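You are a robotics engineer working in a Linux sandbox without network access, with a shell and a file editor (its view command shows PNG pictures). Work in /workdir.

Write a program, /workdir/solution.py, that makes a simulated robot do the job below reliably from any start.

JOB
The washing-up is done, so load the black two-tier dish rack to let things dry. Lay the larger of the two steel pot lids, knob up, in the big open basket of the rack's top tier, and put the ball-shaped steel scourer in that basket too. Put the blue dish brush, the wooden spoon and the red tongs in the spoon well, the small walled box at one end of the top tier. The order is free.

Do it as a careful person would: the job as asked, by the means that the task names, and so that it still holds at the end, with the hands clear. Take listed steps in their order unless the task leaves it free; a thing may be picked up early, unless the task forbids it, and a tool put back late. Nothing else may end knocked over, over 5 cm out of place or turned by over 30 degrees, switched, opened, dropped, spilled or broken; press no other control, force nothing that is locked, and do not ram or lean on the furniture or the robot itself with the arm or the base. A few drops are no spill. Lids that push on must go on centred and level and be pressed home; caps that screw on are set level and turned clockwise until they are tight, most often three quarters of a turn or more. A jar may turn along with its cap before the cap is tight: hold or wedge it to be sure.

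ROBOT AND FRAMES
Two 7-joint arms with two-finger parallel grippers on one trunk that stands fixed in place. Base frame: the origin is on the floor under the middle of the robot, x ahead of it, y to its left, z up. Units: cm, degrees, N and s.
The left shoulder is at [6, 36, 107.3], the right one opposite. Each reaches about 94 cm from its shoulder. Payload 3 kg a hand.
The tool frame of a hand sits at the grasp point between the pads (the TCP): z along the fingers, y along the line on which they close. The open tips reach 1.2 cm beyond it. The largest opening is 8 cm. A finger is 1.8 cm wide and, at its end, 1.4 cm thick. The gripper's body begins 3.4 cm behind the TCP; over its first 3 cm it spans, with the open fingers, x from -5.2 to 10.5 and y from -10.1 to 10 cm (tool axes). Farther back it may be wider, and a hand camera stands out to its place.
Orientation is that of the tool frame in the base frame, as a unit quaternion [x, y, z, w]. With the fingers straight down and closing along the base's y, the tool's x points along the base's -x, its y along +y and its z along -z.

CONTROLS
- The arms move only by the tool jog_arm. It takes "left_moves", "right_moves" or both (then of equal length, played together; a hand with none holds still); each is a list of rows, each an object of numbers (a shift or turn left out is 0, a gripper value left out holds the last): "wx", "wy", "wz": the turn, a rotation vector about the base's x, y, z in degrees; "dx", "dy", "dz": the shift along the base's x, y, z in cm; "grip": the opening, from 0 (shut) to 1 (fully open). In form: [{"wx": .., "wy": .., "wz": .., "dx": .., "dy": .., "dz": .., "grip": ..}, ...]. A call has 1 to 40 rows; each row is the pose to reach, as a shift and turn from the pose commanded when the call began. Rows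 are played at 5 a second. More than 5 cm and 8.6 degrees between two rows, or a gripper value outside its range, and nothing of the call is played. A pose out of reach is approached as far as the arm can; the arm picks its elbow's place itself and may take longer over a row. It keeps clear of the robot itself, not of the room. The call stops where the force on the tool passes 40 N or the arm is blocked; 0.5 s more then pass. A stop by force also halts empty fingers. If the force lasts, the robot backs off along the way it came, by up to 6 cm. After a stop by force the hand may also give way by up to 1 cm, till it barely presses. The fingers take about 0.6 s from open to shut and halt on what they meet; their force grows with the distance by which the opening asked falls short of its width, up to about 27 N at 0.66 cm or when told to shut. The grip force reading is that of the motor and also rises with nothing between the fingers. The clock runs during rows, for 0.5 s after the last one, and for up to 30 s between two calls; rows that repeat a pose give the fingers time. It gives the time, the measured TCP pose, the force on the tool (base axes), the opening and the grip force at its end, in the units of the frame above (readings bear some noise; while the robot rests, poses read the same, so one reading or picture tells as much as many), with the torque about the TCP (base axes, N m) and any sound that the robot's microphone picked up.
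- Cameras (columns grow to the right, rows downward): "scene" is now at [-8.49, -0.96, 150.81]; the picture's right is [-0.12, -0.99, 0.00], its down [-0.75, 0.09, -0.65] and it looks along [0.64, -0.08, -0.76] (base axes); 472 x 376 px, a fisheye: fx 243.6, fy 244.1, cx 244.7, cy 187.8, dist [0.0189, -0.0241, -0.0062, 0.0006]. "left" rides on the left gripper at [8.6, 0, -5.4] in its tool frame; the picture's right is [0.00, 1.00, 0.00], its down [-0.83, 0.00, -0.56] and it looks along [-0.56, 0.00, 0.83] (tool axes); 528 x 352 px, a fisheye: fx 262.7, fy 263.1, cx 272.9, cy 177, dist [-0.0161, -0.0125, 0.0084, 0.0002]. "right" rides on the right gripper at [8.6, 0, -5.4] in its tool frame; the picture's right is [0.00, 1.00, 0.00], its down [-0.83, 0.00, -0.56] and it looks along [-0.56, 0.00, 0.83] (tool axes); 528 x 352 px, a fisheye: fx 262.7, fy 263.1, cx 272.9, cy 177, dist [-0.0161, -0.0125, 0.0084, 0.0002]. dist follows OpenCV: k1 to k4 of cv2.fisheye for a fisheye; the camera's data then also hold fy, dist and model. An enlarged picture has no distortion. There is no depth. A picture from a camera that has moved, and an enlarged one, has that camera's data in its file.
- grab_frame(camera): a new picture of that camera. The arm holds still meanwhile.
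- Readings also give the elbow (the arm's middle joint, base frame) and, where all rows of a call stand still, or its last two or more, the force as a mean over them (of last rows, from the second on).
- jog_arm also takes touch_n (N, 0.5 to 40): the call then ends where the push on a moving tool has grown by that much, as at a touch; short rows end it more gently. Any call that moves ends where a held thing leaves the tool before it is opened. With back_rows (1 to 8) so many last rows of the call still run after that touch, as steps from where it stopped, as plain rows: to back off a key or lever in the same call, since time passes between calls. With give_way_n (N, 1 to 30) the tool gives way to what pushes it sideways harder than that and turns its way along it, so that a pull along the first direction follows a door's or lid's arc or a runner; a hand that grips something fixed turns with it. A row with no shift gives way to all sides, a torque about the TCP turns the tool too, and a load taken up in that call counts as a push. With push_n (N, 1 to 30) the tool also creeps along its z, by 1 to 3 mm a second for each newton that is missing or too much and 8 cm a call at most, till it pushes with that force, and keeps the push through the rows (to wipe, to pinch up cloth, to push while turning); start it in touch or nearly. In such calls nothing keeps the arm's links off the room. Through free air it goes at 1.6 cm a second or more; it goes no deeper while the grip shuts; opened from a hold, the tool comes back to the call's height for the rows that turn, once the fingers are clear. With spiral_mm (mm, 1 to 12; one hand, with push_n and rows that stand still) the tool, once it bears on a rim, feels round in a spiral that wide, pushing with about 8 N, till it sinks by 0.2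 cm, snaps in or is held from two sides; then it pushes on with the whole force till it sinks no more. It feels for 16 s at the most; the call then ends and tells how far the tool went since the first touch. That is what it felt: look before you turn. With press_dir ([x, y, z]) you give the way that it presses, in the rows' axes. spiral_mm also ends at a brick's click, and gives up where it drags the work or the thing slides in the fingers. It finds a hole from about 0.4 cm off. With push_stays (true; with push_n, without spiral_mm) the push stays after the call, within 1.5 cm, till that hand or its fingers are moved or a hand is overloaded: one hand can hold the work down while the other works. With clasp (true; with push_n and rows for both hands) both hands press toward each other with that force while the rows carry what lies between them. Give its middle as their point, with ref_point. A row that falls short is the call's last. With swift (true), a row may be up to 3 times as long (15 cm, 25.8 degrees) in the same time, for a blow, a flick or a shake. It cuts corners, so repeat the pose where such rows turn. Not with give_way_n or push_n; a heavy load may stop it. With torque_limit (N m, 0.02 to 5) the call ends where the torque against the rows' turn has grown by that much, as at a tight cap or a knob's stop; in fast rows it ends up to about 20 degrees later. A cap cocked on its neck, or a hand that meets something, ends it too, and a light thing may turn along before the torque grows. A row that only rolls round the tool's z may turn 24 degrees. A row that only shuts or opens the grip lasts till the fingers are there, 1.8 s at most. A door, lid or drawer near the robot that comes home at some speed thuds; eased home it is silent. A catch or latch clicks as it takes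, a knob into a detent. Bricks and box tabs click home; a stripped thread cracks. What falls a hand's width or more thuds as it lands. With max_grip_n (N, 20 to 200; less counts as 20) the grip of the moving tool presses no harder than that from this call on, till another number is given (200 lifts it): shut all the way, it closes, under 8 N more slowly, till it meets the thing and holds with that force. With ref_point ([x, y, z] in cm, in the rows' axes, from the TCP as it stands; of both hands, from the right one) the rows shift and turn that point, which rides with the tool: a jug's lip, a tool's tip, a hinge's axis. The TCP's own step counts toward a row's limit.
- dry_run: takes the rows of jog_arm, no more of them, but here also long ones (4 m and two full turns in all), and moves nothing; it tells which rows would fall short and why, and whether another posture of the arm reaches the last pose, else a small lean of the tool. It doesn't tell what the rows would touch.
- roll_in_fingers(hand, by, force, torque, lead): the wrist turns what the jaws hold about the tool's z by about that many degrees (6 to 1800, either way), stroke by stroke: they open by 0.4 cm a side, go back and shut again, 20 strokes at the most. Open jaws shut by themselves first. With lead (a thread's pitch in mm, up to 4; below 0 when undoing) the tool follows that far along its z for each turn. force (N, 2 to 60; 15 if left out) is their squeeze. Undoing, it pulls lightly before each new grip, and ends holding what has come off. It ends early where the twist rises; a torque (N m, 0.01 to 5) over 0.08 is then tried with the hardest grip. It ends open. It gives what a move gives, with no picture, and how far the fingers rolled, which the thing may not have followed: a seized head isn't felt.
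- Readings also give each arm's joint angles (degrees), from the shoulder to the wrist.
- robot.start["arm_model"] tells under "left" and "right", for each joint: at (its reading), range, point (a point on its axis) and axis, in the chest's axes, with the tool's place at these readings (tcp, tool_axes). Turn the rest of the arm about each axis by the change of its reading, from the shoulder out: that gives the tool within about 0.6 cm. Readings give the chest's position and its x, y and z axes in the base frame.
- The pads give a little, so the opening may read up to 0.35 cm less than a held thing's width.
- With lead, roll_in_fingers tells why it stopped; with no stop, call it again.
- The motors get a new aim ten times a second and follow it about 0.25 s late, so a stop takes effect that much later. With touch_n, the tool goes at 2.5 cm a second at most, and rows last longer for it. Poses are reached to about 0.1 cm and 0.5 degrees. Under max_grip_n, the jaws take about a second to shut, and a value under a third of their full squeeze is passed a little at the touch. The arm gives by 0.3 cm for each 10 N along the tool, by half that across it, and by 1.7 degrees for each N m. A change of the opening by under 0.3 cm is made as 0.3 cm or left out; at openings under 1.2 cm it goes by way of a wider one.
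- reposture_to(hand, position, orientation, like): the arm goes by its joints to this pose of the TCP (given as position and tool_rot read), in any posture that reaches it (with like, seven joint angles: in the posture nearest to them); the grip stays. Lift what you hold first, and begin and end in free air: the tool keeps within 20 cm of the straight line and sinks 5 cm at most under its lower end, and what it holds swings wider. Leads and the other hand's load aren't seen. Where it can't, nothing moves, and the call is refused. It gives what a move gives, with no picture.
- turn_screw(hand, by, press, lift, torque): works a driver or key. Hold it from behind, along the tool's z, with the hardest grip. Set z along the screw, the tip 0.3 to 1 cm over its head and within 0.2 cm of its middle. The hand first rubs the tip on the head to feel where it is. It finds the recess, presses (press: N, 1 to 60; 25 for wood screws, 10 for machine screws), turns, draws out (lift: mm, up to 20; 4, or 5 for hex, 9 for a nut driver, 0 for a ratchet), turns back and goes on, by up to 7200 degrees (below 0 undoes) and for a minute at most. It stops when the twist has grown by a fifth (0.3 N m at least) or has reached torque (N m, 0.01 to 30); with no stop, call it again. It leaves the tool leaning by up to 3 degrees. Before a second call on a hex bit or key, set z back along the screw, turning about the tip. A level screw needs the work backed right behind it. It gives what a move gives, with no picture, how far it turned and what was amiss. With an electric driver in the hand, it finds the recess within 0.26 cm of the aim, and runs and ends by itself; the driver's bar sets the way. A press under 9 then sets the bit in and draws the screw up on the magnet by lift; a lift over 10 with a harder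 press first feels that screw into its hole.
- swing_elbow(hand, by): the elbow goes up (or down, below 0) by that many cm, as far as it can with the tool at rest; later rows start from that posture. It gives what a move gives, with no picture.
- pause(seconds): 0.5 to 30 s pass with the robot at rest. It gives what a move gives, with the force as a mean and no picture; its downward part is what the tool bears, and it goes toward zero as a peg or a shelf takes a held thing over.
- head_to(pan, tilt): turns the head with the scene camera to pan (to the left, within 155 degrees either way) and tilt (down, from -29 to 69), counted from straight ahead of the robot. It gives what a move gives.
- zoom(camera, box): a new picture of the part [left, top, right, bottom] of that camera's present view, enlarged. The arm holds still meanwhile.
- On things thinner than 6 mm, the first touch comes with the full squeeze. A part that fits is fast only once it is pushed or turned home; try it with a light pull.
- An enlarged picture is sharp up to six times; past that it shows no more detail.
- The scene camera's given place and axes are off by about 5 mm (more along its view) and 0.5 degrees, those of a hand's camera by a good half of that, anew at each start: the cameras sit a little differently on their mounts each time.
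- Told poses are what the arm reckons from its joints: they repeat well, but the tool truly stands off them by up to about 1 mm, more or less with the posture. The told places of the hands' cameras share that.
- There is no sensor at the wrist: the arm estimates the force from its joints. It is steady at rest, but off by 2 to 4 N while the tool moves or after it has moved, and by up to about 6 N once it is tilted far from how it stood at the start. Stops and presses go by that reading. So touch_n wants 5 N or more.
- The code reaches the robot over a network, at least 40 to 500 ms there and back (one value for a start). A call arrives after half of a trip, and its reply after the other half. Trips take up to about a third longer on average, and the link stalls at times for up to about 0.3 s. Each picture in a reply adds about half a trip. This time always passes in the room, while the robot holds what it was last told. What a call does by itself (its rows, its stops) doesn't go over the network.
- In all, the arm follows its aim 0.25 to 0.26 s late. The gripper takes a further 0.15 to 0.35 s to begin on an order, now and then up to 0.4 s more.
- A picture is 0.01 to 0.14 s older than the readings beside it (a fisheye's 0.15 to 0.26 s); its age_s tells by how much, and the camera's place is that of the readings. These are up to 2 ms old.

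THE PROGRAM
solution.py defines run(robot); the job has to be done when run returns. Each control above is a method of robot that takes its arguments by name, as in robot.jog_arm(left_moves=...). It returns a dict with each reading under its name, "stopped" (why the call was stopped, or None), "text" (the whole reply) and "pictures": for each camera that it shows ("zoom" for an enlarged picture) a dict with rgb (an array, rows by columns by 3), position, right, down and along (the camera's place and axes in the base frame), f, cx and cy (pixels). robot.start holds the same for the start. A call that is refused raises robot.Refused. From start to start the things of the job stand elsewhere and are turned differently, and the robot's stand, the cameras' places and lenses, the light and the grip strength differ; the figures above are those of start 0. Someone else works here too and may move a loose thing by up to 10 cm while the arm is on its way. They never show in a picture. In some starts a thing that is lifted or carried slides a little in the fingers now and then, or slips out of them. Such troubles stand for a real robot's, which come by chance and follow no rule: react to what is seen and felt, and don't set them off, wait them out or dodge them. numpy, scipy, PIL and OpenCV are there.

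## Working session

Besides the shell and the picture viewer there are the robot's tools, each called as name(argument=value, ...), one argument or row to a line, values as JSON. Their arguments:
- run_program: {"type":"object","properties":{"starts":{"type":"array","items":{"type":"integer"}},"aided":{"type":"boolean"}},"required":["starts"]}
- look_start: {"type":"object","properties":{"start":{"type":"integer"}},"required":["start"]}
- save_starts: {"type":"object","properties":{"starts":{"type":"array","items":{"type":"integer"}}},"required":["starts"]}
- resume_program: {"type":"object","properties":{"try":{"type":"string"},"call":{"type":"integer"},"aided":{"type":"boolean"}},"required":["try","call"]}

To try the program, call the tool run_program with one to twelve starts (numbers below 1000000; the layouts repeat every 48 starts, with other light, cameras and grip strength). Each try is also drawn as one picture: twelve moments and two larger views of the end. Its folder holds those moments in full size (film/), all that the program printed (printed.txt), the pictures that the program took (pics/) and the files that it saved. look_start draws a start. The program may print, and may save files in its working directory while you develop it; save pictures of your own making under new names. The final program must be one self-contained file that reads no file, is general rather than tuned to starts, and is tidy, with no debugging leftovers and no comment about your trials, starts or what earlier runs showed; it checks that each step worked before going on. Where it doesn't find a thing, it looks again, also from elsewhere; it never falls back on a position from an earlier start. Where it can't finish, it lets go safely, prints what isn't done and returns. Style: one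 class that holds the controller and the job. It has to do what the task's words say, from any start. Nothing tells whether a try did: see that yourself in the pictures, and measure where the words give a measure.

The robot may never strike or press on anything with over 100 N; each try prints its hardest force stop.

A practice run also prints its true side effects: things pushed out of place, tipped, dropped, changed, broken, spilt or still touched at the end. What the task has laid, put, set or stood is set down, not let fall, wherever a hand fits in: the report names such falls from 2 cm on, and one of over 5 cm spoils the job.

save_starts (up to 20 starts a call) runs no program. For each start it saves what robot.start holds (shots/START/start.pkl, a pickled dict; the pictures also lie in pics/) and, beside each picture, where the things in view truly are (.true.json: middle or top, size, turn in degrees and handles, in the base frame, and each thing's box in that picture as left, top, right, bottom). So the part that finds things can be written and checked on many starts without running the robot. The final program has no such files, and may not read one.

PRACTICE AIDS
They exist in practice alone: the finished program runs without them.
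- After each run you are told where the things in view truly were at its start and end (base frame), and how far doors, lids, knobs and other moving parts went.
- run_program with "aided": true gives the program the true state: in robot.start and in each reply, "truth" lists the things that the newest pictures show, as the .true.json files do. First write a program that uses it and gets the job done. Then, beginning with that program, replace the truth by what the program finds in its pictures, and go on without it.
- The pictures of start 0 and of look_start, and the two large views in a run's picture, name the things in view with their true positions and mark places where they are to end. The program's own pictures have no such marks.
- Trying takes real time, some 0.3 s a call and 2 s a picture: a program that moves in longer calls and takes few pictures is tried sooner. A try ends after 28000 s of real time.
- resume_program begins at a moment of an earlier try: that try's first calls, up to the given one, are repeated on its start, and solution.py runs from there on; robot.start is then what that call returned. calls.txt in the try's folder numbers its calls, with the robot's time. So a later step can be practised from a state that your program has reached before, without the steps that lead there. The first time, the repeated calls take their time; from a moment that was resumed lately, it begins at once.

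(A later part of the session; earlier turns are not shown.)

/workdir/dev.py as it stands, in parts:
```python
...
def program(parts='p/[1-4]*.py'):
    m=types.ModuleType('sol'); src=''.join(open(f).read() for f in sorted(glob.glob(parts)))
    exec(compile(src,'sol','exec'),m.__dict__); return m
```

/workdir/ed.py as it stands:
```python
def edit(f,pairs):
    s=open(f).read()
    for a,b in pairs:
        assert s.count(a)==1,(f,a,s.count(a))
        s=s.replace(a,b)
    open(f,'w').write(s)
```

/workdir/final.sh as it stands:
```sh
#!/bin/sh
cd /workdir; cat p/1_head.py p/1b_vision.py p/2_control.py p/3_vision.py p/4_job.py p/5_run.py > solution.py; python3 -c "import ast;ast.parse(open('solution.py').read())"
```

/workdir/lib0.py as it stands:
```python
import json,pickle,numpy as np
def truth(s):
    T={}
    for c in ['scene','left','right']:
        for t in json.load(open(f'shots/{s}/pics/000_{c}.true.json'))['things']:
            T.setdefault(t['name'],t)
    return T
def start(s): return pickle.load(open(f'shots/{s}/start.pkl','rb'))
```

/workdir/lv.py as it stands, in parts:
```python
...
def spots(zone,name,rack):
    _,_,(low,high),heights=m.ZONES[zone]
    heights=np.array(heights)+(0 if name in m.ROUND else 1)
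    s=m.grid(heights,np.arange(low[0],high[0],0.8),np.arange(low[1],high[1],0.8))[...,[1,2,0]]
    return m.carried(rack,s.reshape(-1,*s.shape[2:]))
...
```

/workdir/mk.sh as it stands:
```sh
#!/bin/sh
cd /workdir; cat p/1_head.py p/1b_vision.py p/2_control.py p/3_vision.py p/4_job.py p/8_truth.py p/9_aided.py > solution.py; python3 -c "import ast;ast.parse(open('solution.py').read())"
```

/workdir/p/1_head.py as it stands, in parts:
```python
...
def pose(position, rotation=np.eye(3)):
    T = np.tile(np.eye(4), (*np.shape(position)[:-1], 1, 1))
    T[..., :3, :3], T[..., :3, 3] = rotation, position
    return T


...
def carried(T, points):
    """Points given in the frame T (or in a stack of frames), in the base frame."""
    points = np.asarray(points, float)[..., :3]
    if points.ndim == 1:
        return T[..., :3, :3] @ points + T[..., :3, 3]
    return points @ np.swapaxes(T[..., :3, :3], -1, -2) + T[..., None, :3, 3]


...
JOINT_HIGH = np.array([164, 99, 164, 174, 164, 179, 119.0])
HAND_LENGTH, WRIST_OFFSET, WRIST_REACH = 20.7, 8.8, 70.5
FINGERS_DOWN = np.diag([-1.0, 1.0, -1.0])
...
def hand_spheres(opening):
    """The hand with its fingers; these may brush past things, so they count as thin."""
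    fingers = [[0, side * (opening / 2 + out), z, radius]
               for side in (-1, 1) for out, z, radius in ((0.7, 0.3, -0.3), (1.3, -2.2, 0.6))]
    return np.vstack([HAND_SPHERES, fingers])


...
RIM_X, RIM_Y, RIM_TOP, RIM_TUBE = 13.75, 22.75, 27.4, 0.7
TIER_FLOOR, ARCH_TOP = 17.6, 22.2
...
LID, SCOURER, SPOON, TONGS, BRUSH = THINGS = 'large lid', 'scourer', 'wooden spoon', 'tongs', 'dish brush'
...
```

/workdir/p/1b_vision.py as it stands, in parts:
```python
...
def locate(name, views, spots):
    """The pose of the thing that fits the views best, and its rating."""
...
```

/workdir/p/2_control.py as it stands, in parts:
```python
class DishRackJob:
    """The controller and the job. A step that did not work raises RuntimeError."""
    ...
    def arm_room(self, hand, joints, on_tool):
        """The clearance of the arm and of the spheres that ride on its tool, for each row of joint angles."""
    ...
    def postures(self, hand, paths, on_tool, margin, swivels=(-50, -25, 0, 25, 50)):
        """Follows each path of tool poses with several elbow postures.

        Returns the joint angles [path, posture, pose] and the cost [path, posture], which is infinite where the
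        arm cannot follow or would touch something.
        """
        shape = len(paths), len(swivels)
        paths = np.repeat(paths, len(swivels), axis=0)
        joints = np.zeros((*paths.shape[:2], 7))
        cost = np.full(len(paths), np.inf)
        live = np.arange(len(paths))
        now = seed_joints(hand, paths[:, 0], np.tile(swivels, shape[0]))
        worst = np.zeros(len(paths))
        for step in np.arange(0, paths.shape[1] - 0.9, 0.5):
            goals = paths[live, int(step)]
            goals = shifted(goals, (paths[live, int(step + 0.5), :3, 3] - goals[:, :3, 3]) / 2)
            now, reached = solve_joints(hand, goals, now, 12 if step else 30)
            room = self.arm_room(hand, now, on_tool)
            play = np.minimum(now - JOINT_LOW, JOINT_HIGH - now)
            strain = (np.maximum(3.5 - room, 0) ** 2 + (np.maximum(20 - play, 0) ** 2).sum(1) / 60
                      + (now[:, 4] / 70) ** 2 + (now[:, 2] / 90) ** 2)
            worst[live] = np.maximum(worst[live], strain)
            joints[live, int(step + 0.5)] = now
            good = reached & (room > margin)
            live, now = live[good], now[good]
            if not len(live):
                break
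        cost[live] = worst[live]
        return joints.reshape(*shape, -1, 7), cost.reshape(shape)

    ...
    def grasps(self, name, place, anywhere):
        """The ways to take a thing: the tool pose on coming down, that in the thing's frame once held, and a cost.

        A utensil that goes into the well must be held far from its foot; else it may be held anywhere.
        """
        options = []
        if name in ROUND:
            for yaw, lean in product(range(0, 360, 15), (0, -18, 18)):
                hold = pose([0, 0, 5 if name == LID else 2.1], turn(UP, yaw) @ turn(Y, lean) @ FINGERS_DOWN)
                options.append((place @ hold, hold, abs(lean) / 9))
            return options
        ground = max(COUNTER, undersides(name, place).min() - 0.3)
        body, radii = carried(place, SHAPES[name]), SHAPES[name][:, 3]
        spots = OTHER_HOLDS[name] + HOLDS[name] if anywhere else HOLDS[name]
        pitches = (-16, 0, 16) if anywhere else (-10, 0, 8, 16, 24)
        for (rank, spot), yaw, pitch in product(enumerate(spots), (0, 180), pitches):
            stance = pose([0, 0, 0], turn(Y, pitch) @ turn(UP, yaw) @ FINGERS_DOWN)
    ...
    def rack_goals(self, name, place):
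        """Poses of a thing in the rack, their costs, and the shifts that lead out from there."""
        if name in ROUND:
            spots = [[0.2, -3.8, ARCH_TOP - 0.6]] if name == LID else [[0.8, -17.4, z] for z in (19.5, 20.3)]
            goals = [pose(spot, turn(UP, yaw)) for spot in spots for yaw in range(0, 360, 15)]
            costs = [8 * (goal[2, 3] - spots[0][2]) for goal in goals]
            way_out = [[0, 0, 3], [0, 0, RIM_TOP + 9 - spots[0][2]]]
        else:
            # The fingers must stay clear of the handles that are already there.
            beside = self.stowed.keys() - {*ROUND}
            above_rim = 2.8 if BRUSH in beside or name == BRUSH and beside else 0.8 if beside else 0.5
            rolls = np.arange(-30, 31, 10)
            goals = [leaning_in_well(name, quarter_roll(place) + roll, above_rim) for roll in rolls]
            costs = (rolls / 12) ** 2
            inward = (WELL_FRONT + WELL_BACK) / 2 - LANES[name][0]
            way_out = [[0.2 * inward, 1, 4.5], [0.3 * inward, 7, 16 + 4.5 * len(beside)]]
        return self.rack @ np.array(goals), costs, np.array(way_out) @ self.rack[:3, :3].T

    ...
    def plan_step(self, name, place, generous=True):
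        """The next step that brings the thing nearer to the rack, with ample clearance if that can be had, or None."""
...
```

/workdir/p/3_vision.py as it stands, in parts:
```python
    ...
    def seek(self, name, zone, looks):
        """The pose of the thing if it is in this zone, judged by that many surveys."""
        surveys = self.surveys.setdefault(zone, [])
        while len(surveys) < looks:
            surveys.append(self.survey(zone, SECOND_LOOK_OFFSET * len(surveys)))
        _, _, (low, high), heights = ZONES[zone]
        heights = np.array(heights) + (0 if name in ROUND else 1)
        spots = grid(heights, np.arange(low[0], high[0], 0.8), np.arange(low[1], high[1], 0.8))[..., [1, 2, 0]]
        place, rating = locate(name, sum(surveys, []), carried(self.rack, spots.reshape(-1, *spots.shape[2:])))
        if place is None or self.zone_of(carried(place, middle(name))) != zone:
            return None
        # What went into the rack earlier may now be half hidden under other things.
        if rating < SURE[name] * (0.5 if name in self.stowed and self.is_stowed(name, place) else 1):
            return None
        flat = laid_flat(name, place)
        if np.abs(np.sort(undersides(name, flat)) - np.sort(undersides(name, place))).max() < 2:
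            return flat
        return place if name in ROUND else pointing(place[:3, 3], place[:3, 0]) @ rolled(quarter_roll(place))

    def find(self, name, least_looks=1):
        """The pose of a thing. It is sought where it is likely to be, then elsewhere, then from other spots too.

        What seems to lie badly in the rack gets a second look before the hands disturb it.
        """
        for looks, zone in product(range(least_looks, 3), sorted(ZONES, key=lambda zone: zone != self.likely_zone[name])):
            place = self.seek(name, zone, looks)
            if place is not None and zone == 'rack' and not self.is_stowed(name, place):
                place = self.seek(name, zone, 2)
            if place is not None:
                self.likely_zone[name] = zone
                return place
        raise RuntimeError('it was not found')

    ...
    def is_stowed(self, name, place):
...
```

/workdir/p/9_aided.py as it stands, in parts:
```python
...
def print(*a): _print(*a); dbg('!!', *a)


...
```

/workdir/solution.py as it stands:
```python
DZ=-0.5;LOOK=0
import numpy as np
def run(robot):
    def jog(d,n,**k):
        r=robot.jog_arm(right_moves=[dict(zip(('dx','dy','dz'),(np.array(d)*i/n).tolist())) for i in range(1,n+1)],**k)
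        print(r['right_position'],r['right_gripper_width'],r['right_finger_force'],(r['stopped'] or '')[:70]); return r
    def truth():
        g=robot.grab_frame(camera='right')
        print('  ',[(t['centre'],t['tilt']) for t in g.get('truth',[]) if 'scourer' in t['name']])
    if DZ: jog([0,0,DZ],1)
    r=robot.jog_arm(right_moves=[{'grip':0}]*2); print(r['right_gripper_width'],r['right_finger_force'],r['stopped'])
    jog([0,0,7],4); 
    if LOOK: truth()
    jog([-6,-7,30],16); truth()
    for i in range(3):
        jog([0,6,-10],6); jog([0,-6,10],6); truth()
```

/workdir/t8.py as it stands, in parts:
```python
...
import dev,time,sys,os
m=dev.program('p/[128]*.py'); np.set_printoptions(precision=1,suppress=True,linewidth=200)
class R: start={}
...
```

```bash
cd /workdir; cat ed.py; (OMP_NUM_THREADS=1 python3 t8.py all $(seq 0 3 47) > t8_before.txt 2>&1); cp -r p old/p_021; python3 - <<'E'
from ed import edit
edit('p/2_control.py',[
("hold = pose([0, 0, 5 if name == LID else 2.1]","hold = pose([0, 0, 5 if name == LID else 1.6]"),
("spots = [[0.2, -3.8, ARCH_TOP - 0.6]] if name == LID else [[0.8, -17.4, z] for z in (19.5, 20.3)]",
 "spots = [[0.2, -3.4, ARCH_TOP - 0.6]] if name == LID else [[0.9, -17.7, z] for z in (19.6, 20.1, 20.8)]"),
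("way_out = [[0, 0, 3], [0, 0, RIM_TOP + 9 - spots[0][2]]]","way_out = [[0, 0.3 * (name == SCOURER), 3], [0, 1.2 * (name == SCOURER), RIM_TOP + 9 - spots[0][2]]]"),
("good = reached & (room > margin)","good = reached & (room > margin) & (now[:, 3] > STRETCHED_ELBOW + 12 * min(margin, 1))"),
])
edit('p/1_head.py',[("HAND_LENGTH, WRIST_OFFSET, WRIST_REACH = 20.7, 8.8, 70.5","HAND_LENGTH, WRIST_OFFSET, WRIST_REACH, STRETCHED_ELBOW = 20.7, 8.8, 70.5, 29")])
E
(OMP_NUM_THREADS=1 python3 t8.py all $(seq 0 3 47) > t8_after.txt 2>&1); f(){ awk '{print}' $1 | sed -E 's/ [0-9.]+s / /' | cut -c1-135; }; diff <(f t8_before.txt) <(f t8_after.txt) | grep '^[<>]' | grep -v "large lid" | head -60
```

```text
def edit(f,pairs):
    s=open(f).read()
    for a,b in pairs:
        assert s.count(a)==1,(f,a,s.count(a))
        s=s.replace(a,b)
    open(f,'w').write(s)
```

```bash
cd /workdir; head -5 t8_before.txt | cut -c1-200; cat dev.py
```

```text
Traceback (most recent call last):
  File "/workdir/t8.py", line 15, in <module>
    p=j.plan_step(n,P)
  File "sol", line 918, in plan_step
  File "sol", line 835, in plan_stowing
"""offline helpers: load program parts as a module, truth -> poses"""
import glob,types,sys,numpy as np
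def program(parts='p/[1-4]*.py'):
    m=types.ModuleType('sol'); src=''.join(open(f).read() for f in sorted(glob.glob(parts)))
    exec(compile(src,'sol','exec'),m.__dict__); return m
```

```bash
cd /workdir; tail -5 t8_before.txt | cut -c1-200; cat p/8_truth.py; grep -n "def zone_of" p/*
```

```text
  File "sol", line 835, in plan_stowing
  File "sol", line 787, in plan_pick
  File "sol", line 776, in away_from_rack
  File "sol", line 627, in is_in_rack
AttributeError: 'DishRackJob' object has no attribute 'zone_of'


TRUE_NAMES = {LID: 'large steel lid', SCOURER: 'steel scourer', TONGS: 'tongs', SPOON: 'wooden spoon', BRUSH: 'dish brush'}
HANDLE = {SPOON: [20.85, 0, 0], BRUSH: [19, 0, 0], TONGS: [11.4, 0, 0], LID: [0, 0, 5], SCOURER: [0, 0, 1.75]}


def true_pose(name, t, roll=0):
    p = np.array((t.get('handles') or [t['centre']])[0]); d = turn(UP, t['yaw'])[:, 0] * (1 if name == TONGS else -1)
    return laid_flat(name, pointing(p, d) @ rolled(roll) @ pose(-np.array(HANDLE[name])))


def true_rack(w):
    c = w.get('centre') or w.get('top')
    R = turn(UP, w['yaw'] + 180)
    return pose(np.array([c[0], c[1], COUNTER]) - R @ [-4.7, 15.05, 0], R)
p/3_vision.py:59:    def zone_of(self, point):
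```

```bash
cd /workdir; sed -i "s#m=dev.program('p/\[128\]\*.py')#m=dev.program(os.environ.get('P','p')+'/[1238]*.py')#" t8.py; (P=old/p_021 OMP_NUM_THREADS=1 python3 t8.py all $(seq 0 3 47) > t8_before.txt 2>&1) & (OMP_NUM_THREADS=1 python3 t8.py all $(seq 0 3 47) > t8_after.txt 2>&1); wait; f(){ sed -E 's/ [0-9.]+s / /' $1 | cut -c1-135; }; diff <(f t8_before.txt) <(f t8_after.txt) | grep '^[<>]' | grep -v -E "large lid|scourer" | head -40; grep scourer t8_after.txt | cut -c1-150;  grep lid t8_after.txt | cut -c1-80
```

```text
< 15 [0. 0.] tongs        right m1.0 cost 9.7 DIRECT room 1.0 4.6 hold [22.2 -2.9  0.3] z [ 0.   0.2 -1. ] [-0.1  0.7 -0.7] 
> 15 [0. 0.] tongs        right m1.0 cost 5.2 RELAY1 room 2.2 3.2 hold [12.1 -1.7  0.5] z [-0.3  0.2 -0.9] [-0.3  0.  -1. ] (array([ 47.6
0 [0. 0.] scourer      left m1.0 cost 0.8 8.1s RELAY1 room 4.5 4.6 hold [0.  0.  1.6] z [ 0.  0. -1.] [ 0.  0. -1.] (array([62.6, 14.1]), array([ 0.9,
3 [5. 0.] scourer      left m1.0 cost 0.5 6.7s RELAY1 room 4.6 4.6 hold [0.  0.  1.6] z [ 0.  0. -1.] [ 0.  0. -1.] (array([62.7, 14.1]), array([ 0.9,
6 [-0.  0.] scourer      left m1.0 cost 0.4 8.6s RELAY1 room 4.6 4.6 hold [0.  0.  1.6] z [ 0.  0. -1.] [ 0.  0. -1.] (array([62.7, 14.1]), array([ 0.
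9 [-0.  0.] scourer      left m1.0 cost 0.6 8.4s RELAY1 room 4.6 4.6 hold [0.  0.  1.6] z [ 0.  0. -1.] [ 0.  0. -1.] (array([62.7, 14.1]), array([ 0.
12 [-0. -5.] scourer      left m1.0 cost 0.6 10.1s RELAY1 room 4.6 4.6 hold [0.  0.  1.6] z [ 0.  0. -1.] [ 0.  0. -1.] (array([62.7, 14.1]), array([ 
15 [0. 0.] scourer      left m1.0 cost 0.8 8.4s RELAY1 room 4.6 4.6 hold [0.  0.  1.6] z [ 0.  0. -1.] [ 0.  0. -1.] (array([62.6, 14.1]), array([ 0.9
18 [-0. -5.] scourer      left m1.0 cost 0.3 9.1s RELAY1 room 4.6 4.6 hold [0.  0.  1.6] z [ 0.  0. -1.] [ 0.  0. -1.] (array([62.7, 14.1]), array([ 0
21 [-0.  0.] scourer      left m1.0 cost 0.7 7.9s RELAY1 room 4.6 4.6 hold [0.  0.  1.6] z [ 0.  0. -1.] [ 0.  0. -1.] (array([62.7, 14.1]), array([ 0
24 [ 0. -5.] scourer      left m1.0 cost 0.4 9.4s RELAY1 room 4.6 4.6 hold [0.  0.  1.6] z [ 0.  0. -1.] [ 0.  0. -1.] (array([62.6, 14.1]), array([ 0
27 [-0.  0.] scourer      left m1.0 cost 0.4 7.9s RELAY1 room 4.6 4.6 hold [0.  0.  1.6] z [ 0.  0. -1.] [ 0.  0. -1.] (array([62.7, 14.1]), array([ 0
30 [5. 5.] scourer      left m1.0 cost 0.8 3.4s RELAY1 room 4.6 4.2 hold [0.  0.  1.6] z [ 0.  0. -1.] [ 0.  0. -1.] (array([59.7, 11.1]), array([ 0.9
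33 [0. 0.] scourer      right m1.0 cost 10.3 0.1s DIRECT room 4.6 1.1 hold [0.  0.  1.6] z [ 0.2  0.2 -1. ] [ 0.  -0.3 -1. ] 
36 [0. 0.] scourer      left m1.0 cost 0.4 9.9s RELAY1 room 4.6 4.6 hold [0.  0.  1.6] z [ 0.  0. -1.] [ 0.  0. -1.] (array([62.6, 14.1]), array([ 0.9
39 [-0.  0.] scourer      left m1.0 cost 0.4 10.3s RELAY1 room 4.6 4.6 hold [0.  0.  1.6] z [ 0.  0. -1.] [ 0.  0. -1.] (array([62.7, 14.1]), array([ 
42 [-0. -5.] scourer      right m1.0 cost 9.8 0.3s DIRECT room 4.6 1.1 hold [0.  0.  1.6] z [ 0.3 -0.  -1. ] [-0.  -0.3 -1. ] 
45 [-0.  0.] scourer      left m1.0 cost 0.8 10.1s RELAY1 room 4.6 4.6 hold [0.  0.  1.6] z [ 0.  0. -1.] [ 0.  0. -1.] (array([62.7, 14.1]), array([ 
0 [0. 0.] large lid    right m1.0 cost 3.3 0.2s DIRECT room 4.3 4.7 hold [0. 0. 
3 [5. 0.] large lid    right m1.0 cost 3.2 0.2s DIRECT room 5.0 4.0 hold [0. 0. 
6 [-0.  0.] large lid    right m1.0 cost 2.5 0.2s DIRECT room 3.7 4.4 hold [0. 0
9 [-0.  0.] large lid    right m1.0 cost 1.1 0.2s DIRECT room 5.0 3.5 hold [0. 0
12 [-0. -5.] large lid    right m1.0 cost 1.1 0.2s DIRECT room 5.0 3.9 hold [0. 
15 [0. 0.] large lid    right m1.0 cost 3.5 0.2s DIRECT room 3.6 4.0 hold [0. 0.
18 [-0. -5.] large lid    right m1.0 cost 2.5 0.2s DIRECT room 3.9 4.9 hold [0. 
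21 [-0.  0.] large lid    right m1.0 cost 1.1 0.2s DIRECT room 4.8 4.9 hold [0. 
24 [ 0. -5.] large lid    right m1.0 cost 3.5 0.2s DIRECT room 3.6 4.0 hold [0. 
27 [-0.  0.] large lid    right m1.0 cost 2.5 0.2s DIRECT room 3.7 4.4 hold [0. 
30 [5. 5.] large lid    right m1.0 cost 3.9 0.2s DIRECT room 3.4 3.8 hold [0. 0.
33 [0. 0.] large lid    right m1.0 cost 3.7 0.2s DIRECT room 3.5 3.3 hold [0. 0.
36 [0. 0.] large lid    right m1.0 cost 3.6 0.2s DIRECT room 4.2 4.0 hold [0. 0.
39 [-0.  0.] large lid    right m1.0 cost 2.5 0.3s DIRECT room 3.7 4.4 hold [0. 
42 [-0. -5.] large lid    right m1.0 cost 1.1 0.2s DIRECT room 4.2 4.1 hold [0. 
45 [-0.  0.] large lid    right m1.0 cost 3.5 0.2s DIRECT room 4.5 4.0 hold [0. 
```

```bash
cd /workdir; python3 - <<'E'
from ed import edit
edit('p/3_vision.py',[
("""        place, rating = locate(name, sum(surveys, []), carried(self.rack, spots.reshape(-1, *spots.shape[2:])))
""","""        spots = carried(self.rack, spots.reshape(-1, *spots.shape[2:]))
        if name == SCOURER and LID in self.stowed:
            # The lid's dark knob looks much like the scourer.
            spots = spots[np.linalg.norm((spots - self.stowed[LID][:3, 3])[..., :2], axis=-1) > 6]
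        place, rating = locate(name, sum(surveys, []), spots)
"""),
("""        for looks, zone in product(range(least_looks, 3), sorted(ZONES, key=lambda zone: zone != self.likely_zone[name])):
""","""        zones = sorted(ZONES, key=lambda zone: zone != self.likely_zone[name])
        for looks, zone in product(range(least_looks, 3), zones):
"""),
("""        # What went into the rack earlier may now be half hidden under other things.
        if rating < SURE[name] * (0.5 if name in self.stowed and self.is_stowed(name, place) else 1):
            return None
""","""        # What has gone into the rack may be half hidden there, the more so under things that came later.
        allowance = 0.5 if name in self.stowed else 0.85 if self.steps[name] and zone == self.likely_zone[name] else 1
        if rating < SURE[name] * (allowance if self.is_stowed(name, place) else 1):
            return None
"""),
])
E
cat > t15.py <<'E'
from lib0 import *
import dev
m=dev.program('p/[1238]*.py'); np.set_printoptions(precision=2,suppress=True,linewidth=200)
class R: start={}
for ox,oy in ((0,0),(0,-5),(0,5),(5,0),(5,5),(5,-5)):
    j=m.DishRackJob(R); j.rack=m.pose([63.65+ox,-24.85+oy,86]); j.stowed={m.LID:j.rack@m.pose([0.2,-3.5,22.2])}
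    for x,y in ((2,36),(-1,39),(-4,36)):
        p=j.plan_step(m.SCOURER,j.rack@m.pose([x,y,0]))
        if p and p['into_rack']: print(ox,oy,x,y,'%.1f'%p['cost'],p['put'][0][:3,3]-j.rack[:3,3],p['put'][0][:3,2],p['put'][0][:3,0],j.arm_room('right',p['put_joints'],m.hand_spheres(6.6)).min().round(1))
        else: print(ox,oy,x,y,'relay' if p else None)
E
python3 t15.py
```

```text
0 0 2 36 9.6 [  0.9 -17.7  21.2] [-0.   -0.31 -0.95] [-0.   -0.95  0.31] 1.0
0 0 -1 39 8.5 [  0.9 -17.7  21.2] [ 0.  0. -1.] [-0. -1.  0.] 0.8
0 0 -4 36 9.5 [  0.9 -17.7  21.2] [-0.   -0.31 -0.95] [-0.   -0.95  0.31] 1.1
0 -5 2 36 9.3 [  0.9 -17.7  21.2] [ 0.  0. -1.] [-0. -1.  0.] 0.8
0 -5 -1 39 8.3 [  0.9 -17.7  21.2] [ 0.  0. -1.] [-0. -1.  0.] 0.8
0 -5 -4 36 9.5 [  0.9 -17.7  21.2] [-0.   -0.31 -0.95] [-0.   -0.95  0.31] 1.1
0 5 2 36 11.3 [  0.9 -17.7  21.2] [-0.   -0.31 -0.95] [-0.   -0.95  0.31] 1.1
0 5 -1 39 8.9 [  0.9 -17.7  21.2] [ 0.  0. -1.] [-0. -1.  0.] 0.8
0 5 -4 36 9.5 [  0.9 -17.7  21.2] [-0.   -0.31 -0.95] [-0.   -0.95  0.31] 1.1
5 0 2 36 10.4 [  0.9 -17.7  21.2] [-0.   -0.31 -0.95] [-0.   -0.95  0.31] 1.1
5 0 -1 39 8.2 [  0.9 -17.7  21.2] [ 0.  0. -1.] [-0. -1.  0.] 0.8
5 0 -4 36 9.1 [  0.9 -17.7  21.2] [-0.   -0.31 -0.95] [-0.   -0.95  0.31] 1.1
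5 5 2 36 relay
5 5 -1 39 10.0 [  0.9 -17.7  21.2] [-0.   -0.31 -0.95] [-0.   -0.95  0.31] 1.1
5 5 -4 36 9.1 [  0.9 -17.7  21.2] [-0.   -0.31 -0.95] [-0.   -0.95  0.31] 1.1
5 -5 2 36 9.1 [  0.9 -17.7  21.2] [-0.   -0.31 -0.95] [-0.   -0.95  0.31] 1.1
5 -5 -1 39 8.0 [  0.9 -17.7  21.2] [ 0.  0. -1.] [-0. -1.  0.] 0.8
5 -5 -4 36 9.0 [  0.9 -17.7  21.2] [ 0.  0. -1.] [-0. -1.  0.] 0.8
```

```bash
cd /workdir; ./mk.sh; awk 'length>120{print FILENAME": "FNR}' p/[1-5]*.py
```

```text
(no output)
```

run_program(
  starts=[74,70,81,82,83,84,85,86,87,88,89,90],
  aided=true,
)

```text
start 74: the program ran to its end; ended at 463 s after 228 calls; force stops 0; side effects: none; picture: runs/025_start74/film.png
truly, at the start (base frame, cm): large steel lid middle [60.1, 12.6, 88.9], turned -180.0 degrees; dish rack top basket top [64.3, -31.5, 103.6], turned 180.0 degrees; steel scourer middle [65.2, 33.9, 87.7], turned 104.0 degrees; dish brush middle [81.0, 31.0, 88.0], turned -88.0 degrees; dish rack spoon well top [58.9, -9.8, 103.6], turned 180.0 degrees; wooden spoon middle [65.0, 45.0, 86.8], turned 180.0 degrees; tongs middle [69.4, -55.9, 87.5], turned 0.0 degrees
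truly, at the end (base frame, cm): large steel lid middle [63.8, -28.1, 111.2], turned 150.0 degrees; dish rack top basket top [64.4, -31.6, 103.6], turned -180.0 degrees; steel scourer middle [64.6, -42.1, 105.5], turned 34.0 degrees; dish brush middle [58.7, -7.5, 113.5], turned -85.0 degrees; dish rack spoon well top [59.0, -9.9, 103.6], turned -180.0 degrees; wooden spoon middle [55.5, -4.7, 112.9], turned -91.0 degrees; tongs middle [60.5, -5.1, 112.9], turned 97.0 degrees
truly, parts that move: kettle lid turns from 0 (shut) to 82 (open) degrees: -0 at the start, -0 to -0 on the way, -0 at the end; kitchen scale tare button slides from 0 (shut) to 2 (open) mm: -0 at the start, -0 to -0 on the way, -0 at the end; kettle switch turns from 0 (shut) to 14 (open) degrees: 0 at the start, 0 to 0 on the way, 0 at the end; top drawer slides from 0 (shut) to 515 (open) mm: -0 at the start, -0 to -0 on the way, -0 at the end; right low cupboard door turns from 0 (shut) to 108 (open) degrees: 0 at the start, 0 to 0 on the way, 0 at the end
The rack is loaded.

start 70: the program ran to its end; ended at 438 s after 226 calls; force stops 0; side effects: none; picture: runs/025_start70/film.png
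truly, at the start (base frame, cm): large steel lid middle [62.5, 17.1, 88.9], turned 7.0 degrees; dish rack top basket top [64.3, -31.5, 103.6], turned 180.0 degrees; steel scourer middle [62.3, 35.8, 87.7], turned -35.0 degrees; dish brush middle [81.0, 31.0, 88.0], turned -88.0 degrees; dish rack spoon well top [58.9, -9.8, 103.6], turned 180.0 degrees; wooden spoon middle [65.0, 45.0, 86.8], turned 180.0 degrees; tongs middle [67.7, -57.1, 87.5], turned 9.0 degrees
truly, at the end (base frame, cm): large steel lid middle [64.1, -27.8, 111.2], turned -26.0 degrees; dish rack top basket top [64.4, -31.6, 103.6], turned -180.0 degrees; steel scourer middle [64.5, -41.8, 105.4], turned -112.0 degrees; dish brush middle [57.7, -7.1, 112.9], turned -82.0 degrees; dish rack spoon well top [59.0, -9.9, 103.6], turned -180.0 degrees; wooden spoon middle [55.6, -4.5, 113.0], turned -95.0 degrees; tongs middle [60.4, -4.9, 113.0], turned 95.0 degrees
truly, parts that move: kettle lid turns from 0 (shut) to 82 (open) degrees: -0 at the start, -0 to -0 on the way, -0 at the end; kitchen scale tare button slides from 0 (shut) to 2 (open) mm: -0 at the start, -0 to -0 on the way, -0 at the end; kettle switch turns from 0 (shut) to 14 (open) degrees: 0 at the start, 0 to 0 on the way, 0 at the end; top drawer slides from 0 (shut) to 515 (open) mm: -0 at the start, -0 to -0 on the way, -0 at the end; right low cupboard door turns from 0 (shut) to 108 (open) degrees: 0 at the start, 0 to 0 on the way, 0 at the end
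The rack is loaded.

start 81: the program ran to its end; ended at 490 s after 245 calls; force stops 0; side effects: none; picture: runs/025_start81/film.png
truly, at the start (base frame, cm): large steel lid middle [58.2, 12.2, 88.9], turned -92.0 degrees; dish rack top basket top [64.4, -31.5, 103.6], turned -180.0 degrees; steel scourer middle [56.7, 33.4, 87.7], turned 78.0 degrees; dish brush middle [81.0, 31.0, 88.0], turned -88.0 degrees; dish rack spoon well top [59.0, -9.8, 103.6], turned -180.0 degrees; wooden spoon middle [65.0, 45.0, 86.8], turned 180.0 degrees; tongs middle [68.7, -56.1, 87.5], turned 175.0 degrees
truly, at the end (base frame, cm): large steel lid middle [63.3, -27.8, 111.2], turned -122.0 degrees; dish rack top basket top [64.2, -31.5, 103.6], turned 180.0 degrees; steel scourer middle [64.3, -41.8, 105.3], turned 1.0 degrees; dish brush middle [58.2, -7.5, 113.4], turned -84.0 degrees; dish rack spoon well top [58.8, -9.8, 103.5], turned 180.0 degrees; wooden spoon middle [55.0, -4.6, 112.9], turned -91.0 degrees; tongs middle [60.0, -4.9, 113.0], turned 94.0 degrees
truly, parts that move: kettle lid turns from 0 (shut) to 82 (open) degrees: -0 at the start, -0 to -0 on the way, -0 at the end; kitchen scale tare button slides from 0 (shut) to 2 (open) mm: -0 at the start, -0 to -0 on the way, -0 at the end; kettle switch turns from 0 (shut) to 14 (open) degrees: 0 at the start, 0 to 0 on the way, 0 at the end; top drawer slides from 0 (shut) to 515 (open) mm: -0 at the start, -0 to -0 on the way, -0 at the end; right low cupboard door turns from 0 (shut) to 108 (open) degrees: 0 at the start, 0 to 0 on the way, 0 at the end
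The rack is loaded.

start 82: the program ran to its end; ended at 520 s after 264 calls; force stops 0; side effects: none; picture: runs/025_start82/film.png
truly, at the start (base frame, cm): large steel lid middle [64.0, 12.0, 88.9], turned 180.0 degrees; dish rack top basket top [64.3, -36.5, 103.6], turned 180.0 degrees; steel scourer middle [55.7, 28.9, 87.7], turned -22.0 degrees; dish brush middle [81.0, 26.0, 88.0], turned -88.0 degrees; dish rack spoon well top [58.9, -14.8, 103.6], turned 180.0 degrees; wooden spoon middle [65.0, 40.0, 86.8], turned 180.0 degrees; tongs middle [62.8, -67.1, 87.5], turned -126.0 degrees
truly, at the end (base frame, cm): large steel lid middle [64.4, -33.2, 111.2], turned 148.0 degrees; dish rack top basket top [64.5, -36.6, 103.6], turned -180.0 degrees; steel scourer middle [64.5, -47.4, 105.7], turned -163.0 degrees; dish brush middle [58.5, -12.6, 113.5], turned -88.0 degrees; dish rack spoon well top [59.0, -14.9, 103.6], turned -180.0 degrees; wooden spoon middle [55.8, -9.7, 112.9], turned -94.0 degrees; tongs middle [60.4, -10.2, 112.9], turned 94.0 degrees; dish rack middle [62.6, -29.6, 99.7], turned -180.0 degrees
truly, parts that move: kettle lid turns from 0 (shut) to 82 (open) degrees: -0 at the start, -0 to -0 on the way, -0 at the end; kitchen scale tare button slides from 0 (shut) to 2 (open) mm: -0 at the start, -0 to -0 on the way, -0 at the end; kettle switch turns from 0 (shut) to 14 (open) degrees: 0 at the start, 0 to 0 on the way, 0 at the end; top drawer slides from 0 (shut) to 515 (open) mm: -0 at the start, -0 to -0 on the way, -0 at the end; right low cupboard door turns from 0 (shut) to 108 (open) degrees: 0 at the start, 0 to 0 on the way, 0 at the end
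wooden spoon: the left hand met something on its way
wooden spoon: it has left the fingers
The rack is loaded.

start 83: the program ran to its end; ended at 507 s after 249 calls; force stops 0; side effects: none; picture: runs/025_start83/film.png
truly, at the start (base frame, cm): large steel lid middle [62.2, 16.0, 88.9], turned -20.0 degrees; dish rack top basket top [64.3, -31.5, 103.6], turned 180.0 degrees; steel scourer middle [60.6, 35.9, 87.7], turned -26.0 degrees; dish brush middle [81.0, 31.0, 88.0], turned -88.0 degrees; dish rack spoon well top [58.9, -9.8, 103.6], turned 180.0 degrees; wooden spoon middle [65.0, 45.0, 86.8], turned 180.0 degrees; tongs middle [66.3, -62.7, 87.5], turned -65.0 degrees; dish rack middle [62.5, -24.5, 99.7], turned 180.0 degrees
truly, at the end (base frame, cm): large steel lid middle [63.9, -28.2, 111.2], turned -50.0 degrees; dish rack top basket top [64.4, -31.7, 103.6], turned -180.0 degrees; steel scourer middle [64.6, -42.2, 105.5], turned -85.0 degrees; dish brush middle [55.9, -7.0, 112.1], turned -74.0 degrees; dish rack spoon well top [59.0, -10.0, 103.6], turned -180.0 degrees; wooden spoon middle [53.7, -4.7, 113.0], turned -82.0 degrees; tongs middle [60.2, -5.0, 113.0], turned 95.0 degrees
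truly, parts that move: kettle lid turns from 0 (shut) to 82 (open) degrees: -0 at the start, -0 to -0 on the way, -0 at the end; kitchen scale tare button slides from 0 (shut) to 2 (open) mm: -0 at the start, -0 to -0 on the way, -0 at the end; kettle switch turns from 0 (shut) to 14 (open) degrees: 0 at the start, 0 to 0 on the way, 0 at the end; top drawer slides from 0 (shut) to 515 (open) mm: -0 at the start, -0 to -0 on the way, -0 at the end; right low cupboard door turns from 0 (shut) to 108 (open) degrees: 0 at the start, 0 to 0 on the way, 0 at the end; second drawer slides from 0 (shut) to 515 (open) mm: 0 at the start, 0 to 0 on the way, 0 at the end
scourer: it is no longer where it was seen
The rack is loaded.

start 84: the program ran to its end; ended at 451 s after 252 calls; force stops 0; side effects: none; picture: runs/025_start84/film.png
truly, at the start (base frame, cm): large steel lid middle [62.9, 14.3, 88.9], turned 93.0 degrees; dish rack top basket top [64.4, -31.5, 103.6], turned -180.0 degrees; steel scourer middle [65.0, 33.9, 87.7], turned 26.0 degrees; dish brush middle [81.0, 31.0, 88.0], turned -88.0 degrees; dish rack spoon well top [59.0, -9.8, 103.6], turned -180.0 degrees; wooden spoon middle [65.0, 45.0, 86.8], turned 180.0 degrees; tongs middle [65.1, -53.8, 87.5], turned 8.0 degrees; dish rack middle [62.5, -24.4, 99.7], turned -180.0 degrees
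truly, at the end (base frame, cm): large steel lid middle [63.5, -27.5, 111.1], turned 79.0 degrees; dish rack top basket top [64.3, -31.6, 103.6], turned 180.0 degrees; steel scourer middle [64.3, -41.7, 105.4], turned -50.0 degrees; dish brush middle [57.5, -7.3, 113.4], turned -85.0 degrees; dish rack spoon well top [58.9, -9.9, 103.6], turned 180.0 degrees; wooden spoon middle [55.6, -4.3, 113.1], turned -96.0 degrees; tongs middle [60.0, -5.1, 112.9], turned 93.0 degrees
truly, parts that move: kettle lid turns from 0 (shut) to 82 (open) degrees: -0 at the start, -0 to -0 on the way, -0 at the end; kitchen scale tare button slides from 0 (shut) to 2 (open) mm: -0 at the start, -0 to -0 on the way, -0 at the end; kettle switch turns from 0 (shut) to 14 (open) degrees: 0 at the start, 0 to 0 on the way, 0 at the end; top drawer slides from 0 (shut) to 515 (open) mm: -0 at the start, -0 to -0 on the way, -0 at the end; right low cupboard door turns from 0 (shut) to 108 (open) degrees: 0 at the start, 0 to 0 on the way, 0 at the end; induction plate heat dial turns from 210 (shut) to 0 (open) degrees: 210 at the start, 210 to 210 on the way, 210 at the end
wooden spoon: the fingers did not take it (opening 0.0 cm)
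The rack is loaded.

start 85: the program ran to its end; ended at 396 s after 221 calls; force stops 0; side effects: none; picture: runs/025_start85/film.png
truly, at the start (base frame, cm): large steel lid middle [66.8, 13.9, 88.9], turned 71.0 degrees; dish rack top basket top [69.3, -31.5, 103.6], turned 180.0 degrees; steel scourer middle [61.5, 35.9, 87.7], turned -167.0 degrees; dish brush middle [86.0, 31.0, 88.0], turned -88.0 degrees; dish rack spoon well top [63.9, -9.8, 103.6], turned 180.0 degrees; wooden spoon middle [68.2, 49.0, 86.8], turned -176.0 degrees; tongs middle [66.5, -61.7, 87.5], turned 39.0 degrees
truly, at the end (base frame, cm): large steel lid middle [69.6, -28.5, 111.1], turned 41.0 degrees; dish rack top basket top [69.6, -31.7, 103.6], turned -180.0 degrees; steel scourer middle [69.6, -42.6, 105.7], turned 110.0 degrees; dish brush middle [61.2, -7.5, 111.6], turned -65.0 degrees; dish rack spoon well top [64.0, -10.1, 103.6], turned -180.0 degrees; wooden spoon middle [58.2, -5.0, 112.8], turned -79.0 degrees; tongs middle [65.5, -5.3, 112.9], turned 96.0 degrees
truly, parts that move: kitchen scale tare button slides from 0 (shut) to 2 (open) mm: -0 at the start, -0 to -0 on the way, -0 at the end; kettle lid turns from 0 (shut) to 82 (open) degrees: -0 at the start, -0 to -0 on the way, -0 at the end; kettle switch turns from 0 (shut) to 14 (open) degrees: 0 at the start, 0 to 0 on the way, 0 at the end; top drawer slides from 0 (shut) to 515 (open) mm: -0 at the start, -0 to -0 on the way, -0 at the end; right low cupboard door turns from 0 (shut) to 108 (open) degrees: 0 at the start, 0 to 0 on the way, 0 at the end
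The rack is loaded.

start 86: the program ran to its end; ended at 526 s after 246 calls; force stops 0; side effects: none; picture: runs/025_start86/film.png
truly, at the start (base frame, cm): large steel lid middle [64.8, 14.4, 88.9], turned 97.0 degrees; dish rack top basket top [69.3, -31.5, 103.6], turned 180.0 degrees; steel scourer middle [70.0, 35.0, 87.7], turned -30.0 degrees; dish brush middle [86.0, 31.0, 88.0], turned -88.0 degrees; dish rack spoon well top [63.9, -9.8, 103.6], turned 180.0 degrees; wooden spoon middle [70.0, 45.0, 86.8], turned 180.0 degrees; tongs middle [67.8, -57.3, 87.5], turned 6.0 degrees
truly, at the end (base frame, cm): large steel lid middle [68.9, -27.7, 111.2], turned 65.0 degrees; dish rack top basket top [69.5, -31.6, 103.6], turned -180.0 degrees; steel scourer middle [69.6, -41.7, 105.3], turned -98.0 degrees; dish brush middle [63.1, -7.5, 113.4], turned -85.0 degrees; dish rack spoon well top [64.0, -9.9, 103.6], turned -180.0 degrees; wooden spoon middle [60.4, -4.7, 112.9], turned -95.0 degrees; tongs middle [65.3, -5.1, 112.9], turned 95.0 degrees
truly, parts that move: kettle lid turns from 0 (shut) to 82 (open) degrees: -0 at the start, -0 to -0 on the way, -0 at the end; kettle switch turns from 0 (shut) to 14 (open) degrees: 0 at the start, 0 to 0 on the way, 0 at the end; kitchen scale tare button slides from 0 (shut) to 2 (open) mm: -0 at the start, -0 to -0 on the way, -0 at the end; top drawer slides from 0 (shut) to 515 (open) mm: -0 at the start, -0 to -0 on the way, -0 at the end; right low cupboard door turns from 0 (shut) to 108 (open) degrees: 0 at the start, 0 to 0 on the way, 0 at the end
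tongs: it has left the fingers
The rack is loaded.

start 87: the program ran to its end; ended at 394 s after 216 calls; force stops 0; side effects: none; picture: runs/025_start87/film.png
truly, at the start (base frame, cm): large steel lid middle [64.0, 17.0, 88.9], turned 180.0 degrees; dish rack top basket top [64.4, -31.5, 103.6], turned -180.0 degrees; steel scourer middle [64.3, 34.3, 87.7], turned -168.0 degrees; dish brush middle [81.0, 31.0, 88.0], turned -88.0 degrees; dish rack spoon well top [59.0, -9.8, 103.6], turned -180.0 degrees; wooden spoon middle [65.0, 45.0, 86.8], turned 180.0 degrees; tongs middle [64.4, -61.6, 87.5], turned -52.0 degrees; dish rack middle [62.5, -24.4, 99.7], turned -180.0 degrees
truly, at the end (base frame, cm): large steel lid middle [64.4, -28.5, 111.2], turned 150.0 degrees; dish rack top basket top [64.6, -31.6, 103.6], turned -180.0 degrees; steel scourer middle [64.9, -42.8, 105.8], turned 108.0 degrees; dish brush middle [57.7, -7.2, 113.1], turned -84.0 degrees; wooden spoon middle [56.4, -4.4, 113.2], turned -95.0 degrees; tongs middle [60.6, -5.1, 112.9], turned 93.0 degrees
truly, parts that move: kettle lid turns from 0 (shut) to 82 (open) degrees: -0 at the start, -0 to -0 on the way, -0 at the end; kitchen scale tare button slides from 0 (shut) to 2 (open) mm: -0 at the start, -0 to -0 on the way, -0 at the end; kettle switch turns from 0 (shut) to 14 (open) degrees: 0 at the start, 0 to 0 on the way, 0 at the end; top drawer slides from 0 (shut) to 515 (open) mm: -0 at the start, -0 to -0 on the way, -0 at the end; right low cupboard door turns from 0 (shut) to 108 (open) degrees: 0 at the start, 0 to 0 on the way, 0 at the end
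The rack is loaded.

start 88: the program ran to its end; ended at 510 s after 283 calls; force stops 0; side effects: none; picture: runs/025_start88/film.png
truly, at the start (base frame, cm): large steel lid middle [64.0, 12.0, 88.9], turned 180.0 degrees; dish rack top basket top [64.3, -36.5, 103.6], turned 180.0 degrees; steel scourer middle [64.7, 30.3, 87.7], turned 70.0 degrees; dish brush middle [86.9, 28.5, 88.0], turned -92.0 degrees; dish rack spoon well top [58.9, -14.8, 103.6], turned 180.0 degrees; wooden spoon middle [63.1, 44.7, 86.8], turned -159.0 degrees; tongs middle [65.5, -63.5, 87.5], turned 180.0 degrees; dish rack middle [62.5, -29.5, 99.7], turned 180.0 degrees
truly, at the end (base frame, cm): large steel lid middle [64.5, -33.0, 111.1], turned 149.0 degrees; dish rack top basket top [64.4, -36.6, 103.6], turned 180.0 degrees; steel scourer middle [64.4, -47.3, 105.7], turned -17.0 degrees; dish brush middle [57.8, -12.0, 112.7], turned -82.0 degrees; dish rack spoon well top [59.0, -14.9, 103.6], turned 180.0 degrees; wooden spoon middle [55.7, -9.7, 112.9], turned -95.0 degrees; tongs middle [60.9, -10.2, 112.9], turned 93.0 degrees; dish rack middle [62.5, -29.6, 99.7], turned 180.0 degrees
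truly, parts that move: kettle lid turns from 0 (shut) to 82 (open) degrees: -0 at the start, -0 to -0 on the way, -0 at the end; kitchen scale tare button slides from 0 (shut) to 2 (open) mm: -0 at the start, -0 to -0 on the way, -0 at the end; kettle switch turns from 0 (shut) to 14 (open) degrees: 0 at the start, 0 to 0 on the way, 0 at the end; top drawer slides from 0 (shut) to 515 (open) mm: -0 at the start, -0 to -0 on the way, -0 at the end; right low cupboard door turns from 0 (shut) to 108 (open) degrees: 0 at the start, 0 to 0 on the way, 0 at the end; induction plate heat dial turns from 210 (shut) to 0 (open) degrees: 210 at the start, 210 to 210 on the way, 210 at the end
large lid: it has left the fingers
dish brush: it is no longer where it was seen
The rack is loaded.

start 89: the program ran to its end; ended at 458 s after 250 calls; force stops 0; side effects: none; picture: runs/025_start89/film.png
truly, at the start (base frame, cm): large steel lid middle [64.0, 14.7, 88.9], turned -92.0 degrees; dish rack top basket top [64.3, -31.5, 103.6], turned 180.0 degrees; steel scourer middle [66.2, 34.7, 87.7], turned -65.0 degrees; dish brush middle [81.0, 31.0, 88.0], turned -88.0 degrees; dish rack spoon well top [58.9, -9.8, 103.6], turned 180.0 degrees; wooden spoon middle [65.0, 45.0, 86.8], turned 180.0 degrees; tongs middle [61.0, -61.9, 87.5], turned -135.0 degrees; dish rack middle [62.5, -24.5, 99.7], turned 180.0 degrees
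truly, at the end (base frame, cm): large steel lid middle [64.8, -28.0, 111.1], turned -124.0 degrees; dish rack top basket top [64.7, -31.6, 103.6], turned -179.0 degrees; steel scourer middle [65.1, -42.7, 105.7], turned -103.0 degrees; dish brush middle [58.6, -7.7, 113.5], turned -86.0 degrees; dish rack spoon well top [59.1, -10.0, 103.6], turned -179.0 degrees; wooden spoon middle [55.9, -4.8, 113.0], turned -95.0 degrees; tongs middle [60.8, -5.2, 112.9], turned 95.0 degrees
truly, parts that move: kettle lid turns from 0 (shut) to 82 (open) degrees: -0 at the start, -0 to -0 on the way, -0 at the end; kitchen scale tare button slides from 0 (shut) to 2 (open) mm: -0 at the start, -0 to -0 on the way, -0 at the end; kettle switch turns from 0 (shut) to 14 (open) degrees: 0 at the start, 0 to 0 on the way, 0 at the end; top drawer slides from 0 (shut) to 515 (open) mm: -0 at the start, -0 to -0 on the way, -0 at the end; right low cupboard door turns from 0 (shut) to 108 (open) degrees: 0 at the start, 0 to 0 on the way, 0 at the end
scourer: it has left the fingers
The rack is loaded.

start 90: the program ran to its end; ended at 486 s after 262 calls; force stops 0; side effects: none; picture: runs/025_start90/film.png
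truly, at the start (base frame, cm): large steel lid middle [64.0, 12.0, 88.9], turned 180.0 degrees; dish rack top basket top [64.3, -36.5, 103.6], turned 180.0 degrees; steel scourer middle [59.4, 27.8, 87.7], turned 178.0 degrees; dish brush middle [81.0, 26.0, 88.0], turned -88.0 degrees; dish rack spoon well top [58.9, -14.8, 103.6], turned 180.0 degrees; wooden spoon middle [65.0, 40.0, 86.8], turned 180.0 degrees; tongs middle [69.2, -63.1, 87.5], turned -2.0 degrees
truly, at the end (base frame, cm): large steel lid middle [64.7, -33.0, 111.1], turned 154.0 degrees; dish rack top basket top [64.6, -36.6, 103.6], turned -180.0 degrees; steel scourer middle [64.7, -46.5, 105.3], turned 106.0 degrees; dish brush middle [57.4, -12.2, 112.8], turned -80.0 degrees; dish rack spoon well top [59.0, -15.0, 103.6], turned -180.0 degrees; wooden spoon middle [55.5, -9.8, 112.9], turned -93.0 degrees; tongs middle [60.5, -10.3, 112.8], turned 96.0 degrees; dish rack middle [62.7, -29.6, 99.7], turned -180.0 degrees
truly, parts that move: kettle lid turns from 0 (shut) to 82 (open) degrees: -0 at the start, -0 to -0 on the way, -0 at the end; kitchen scale tare button slides from 0 (shut) to 2 (open) mm: -0 at the start, -0 to -0 on the way, -0 at the end; kettle switch turns from 0 (shut) to 14 (open) degrees: 0 at the start, 0 to 0 on the way, 0 at the end; top drawer slides from 0 (shut) to 515 (open) mm: -0 at the start, -0 to -0 on the way, -0 at the end; right low cupboard door turns from 0 (shut) to 108 (open) degrees: 0 at the start, 0 to 0 on the way, 0 at the end
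tongs: it has left the fingers
tongs: it is no longer where it was seen
The rack is loaded.
```

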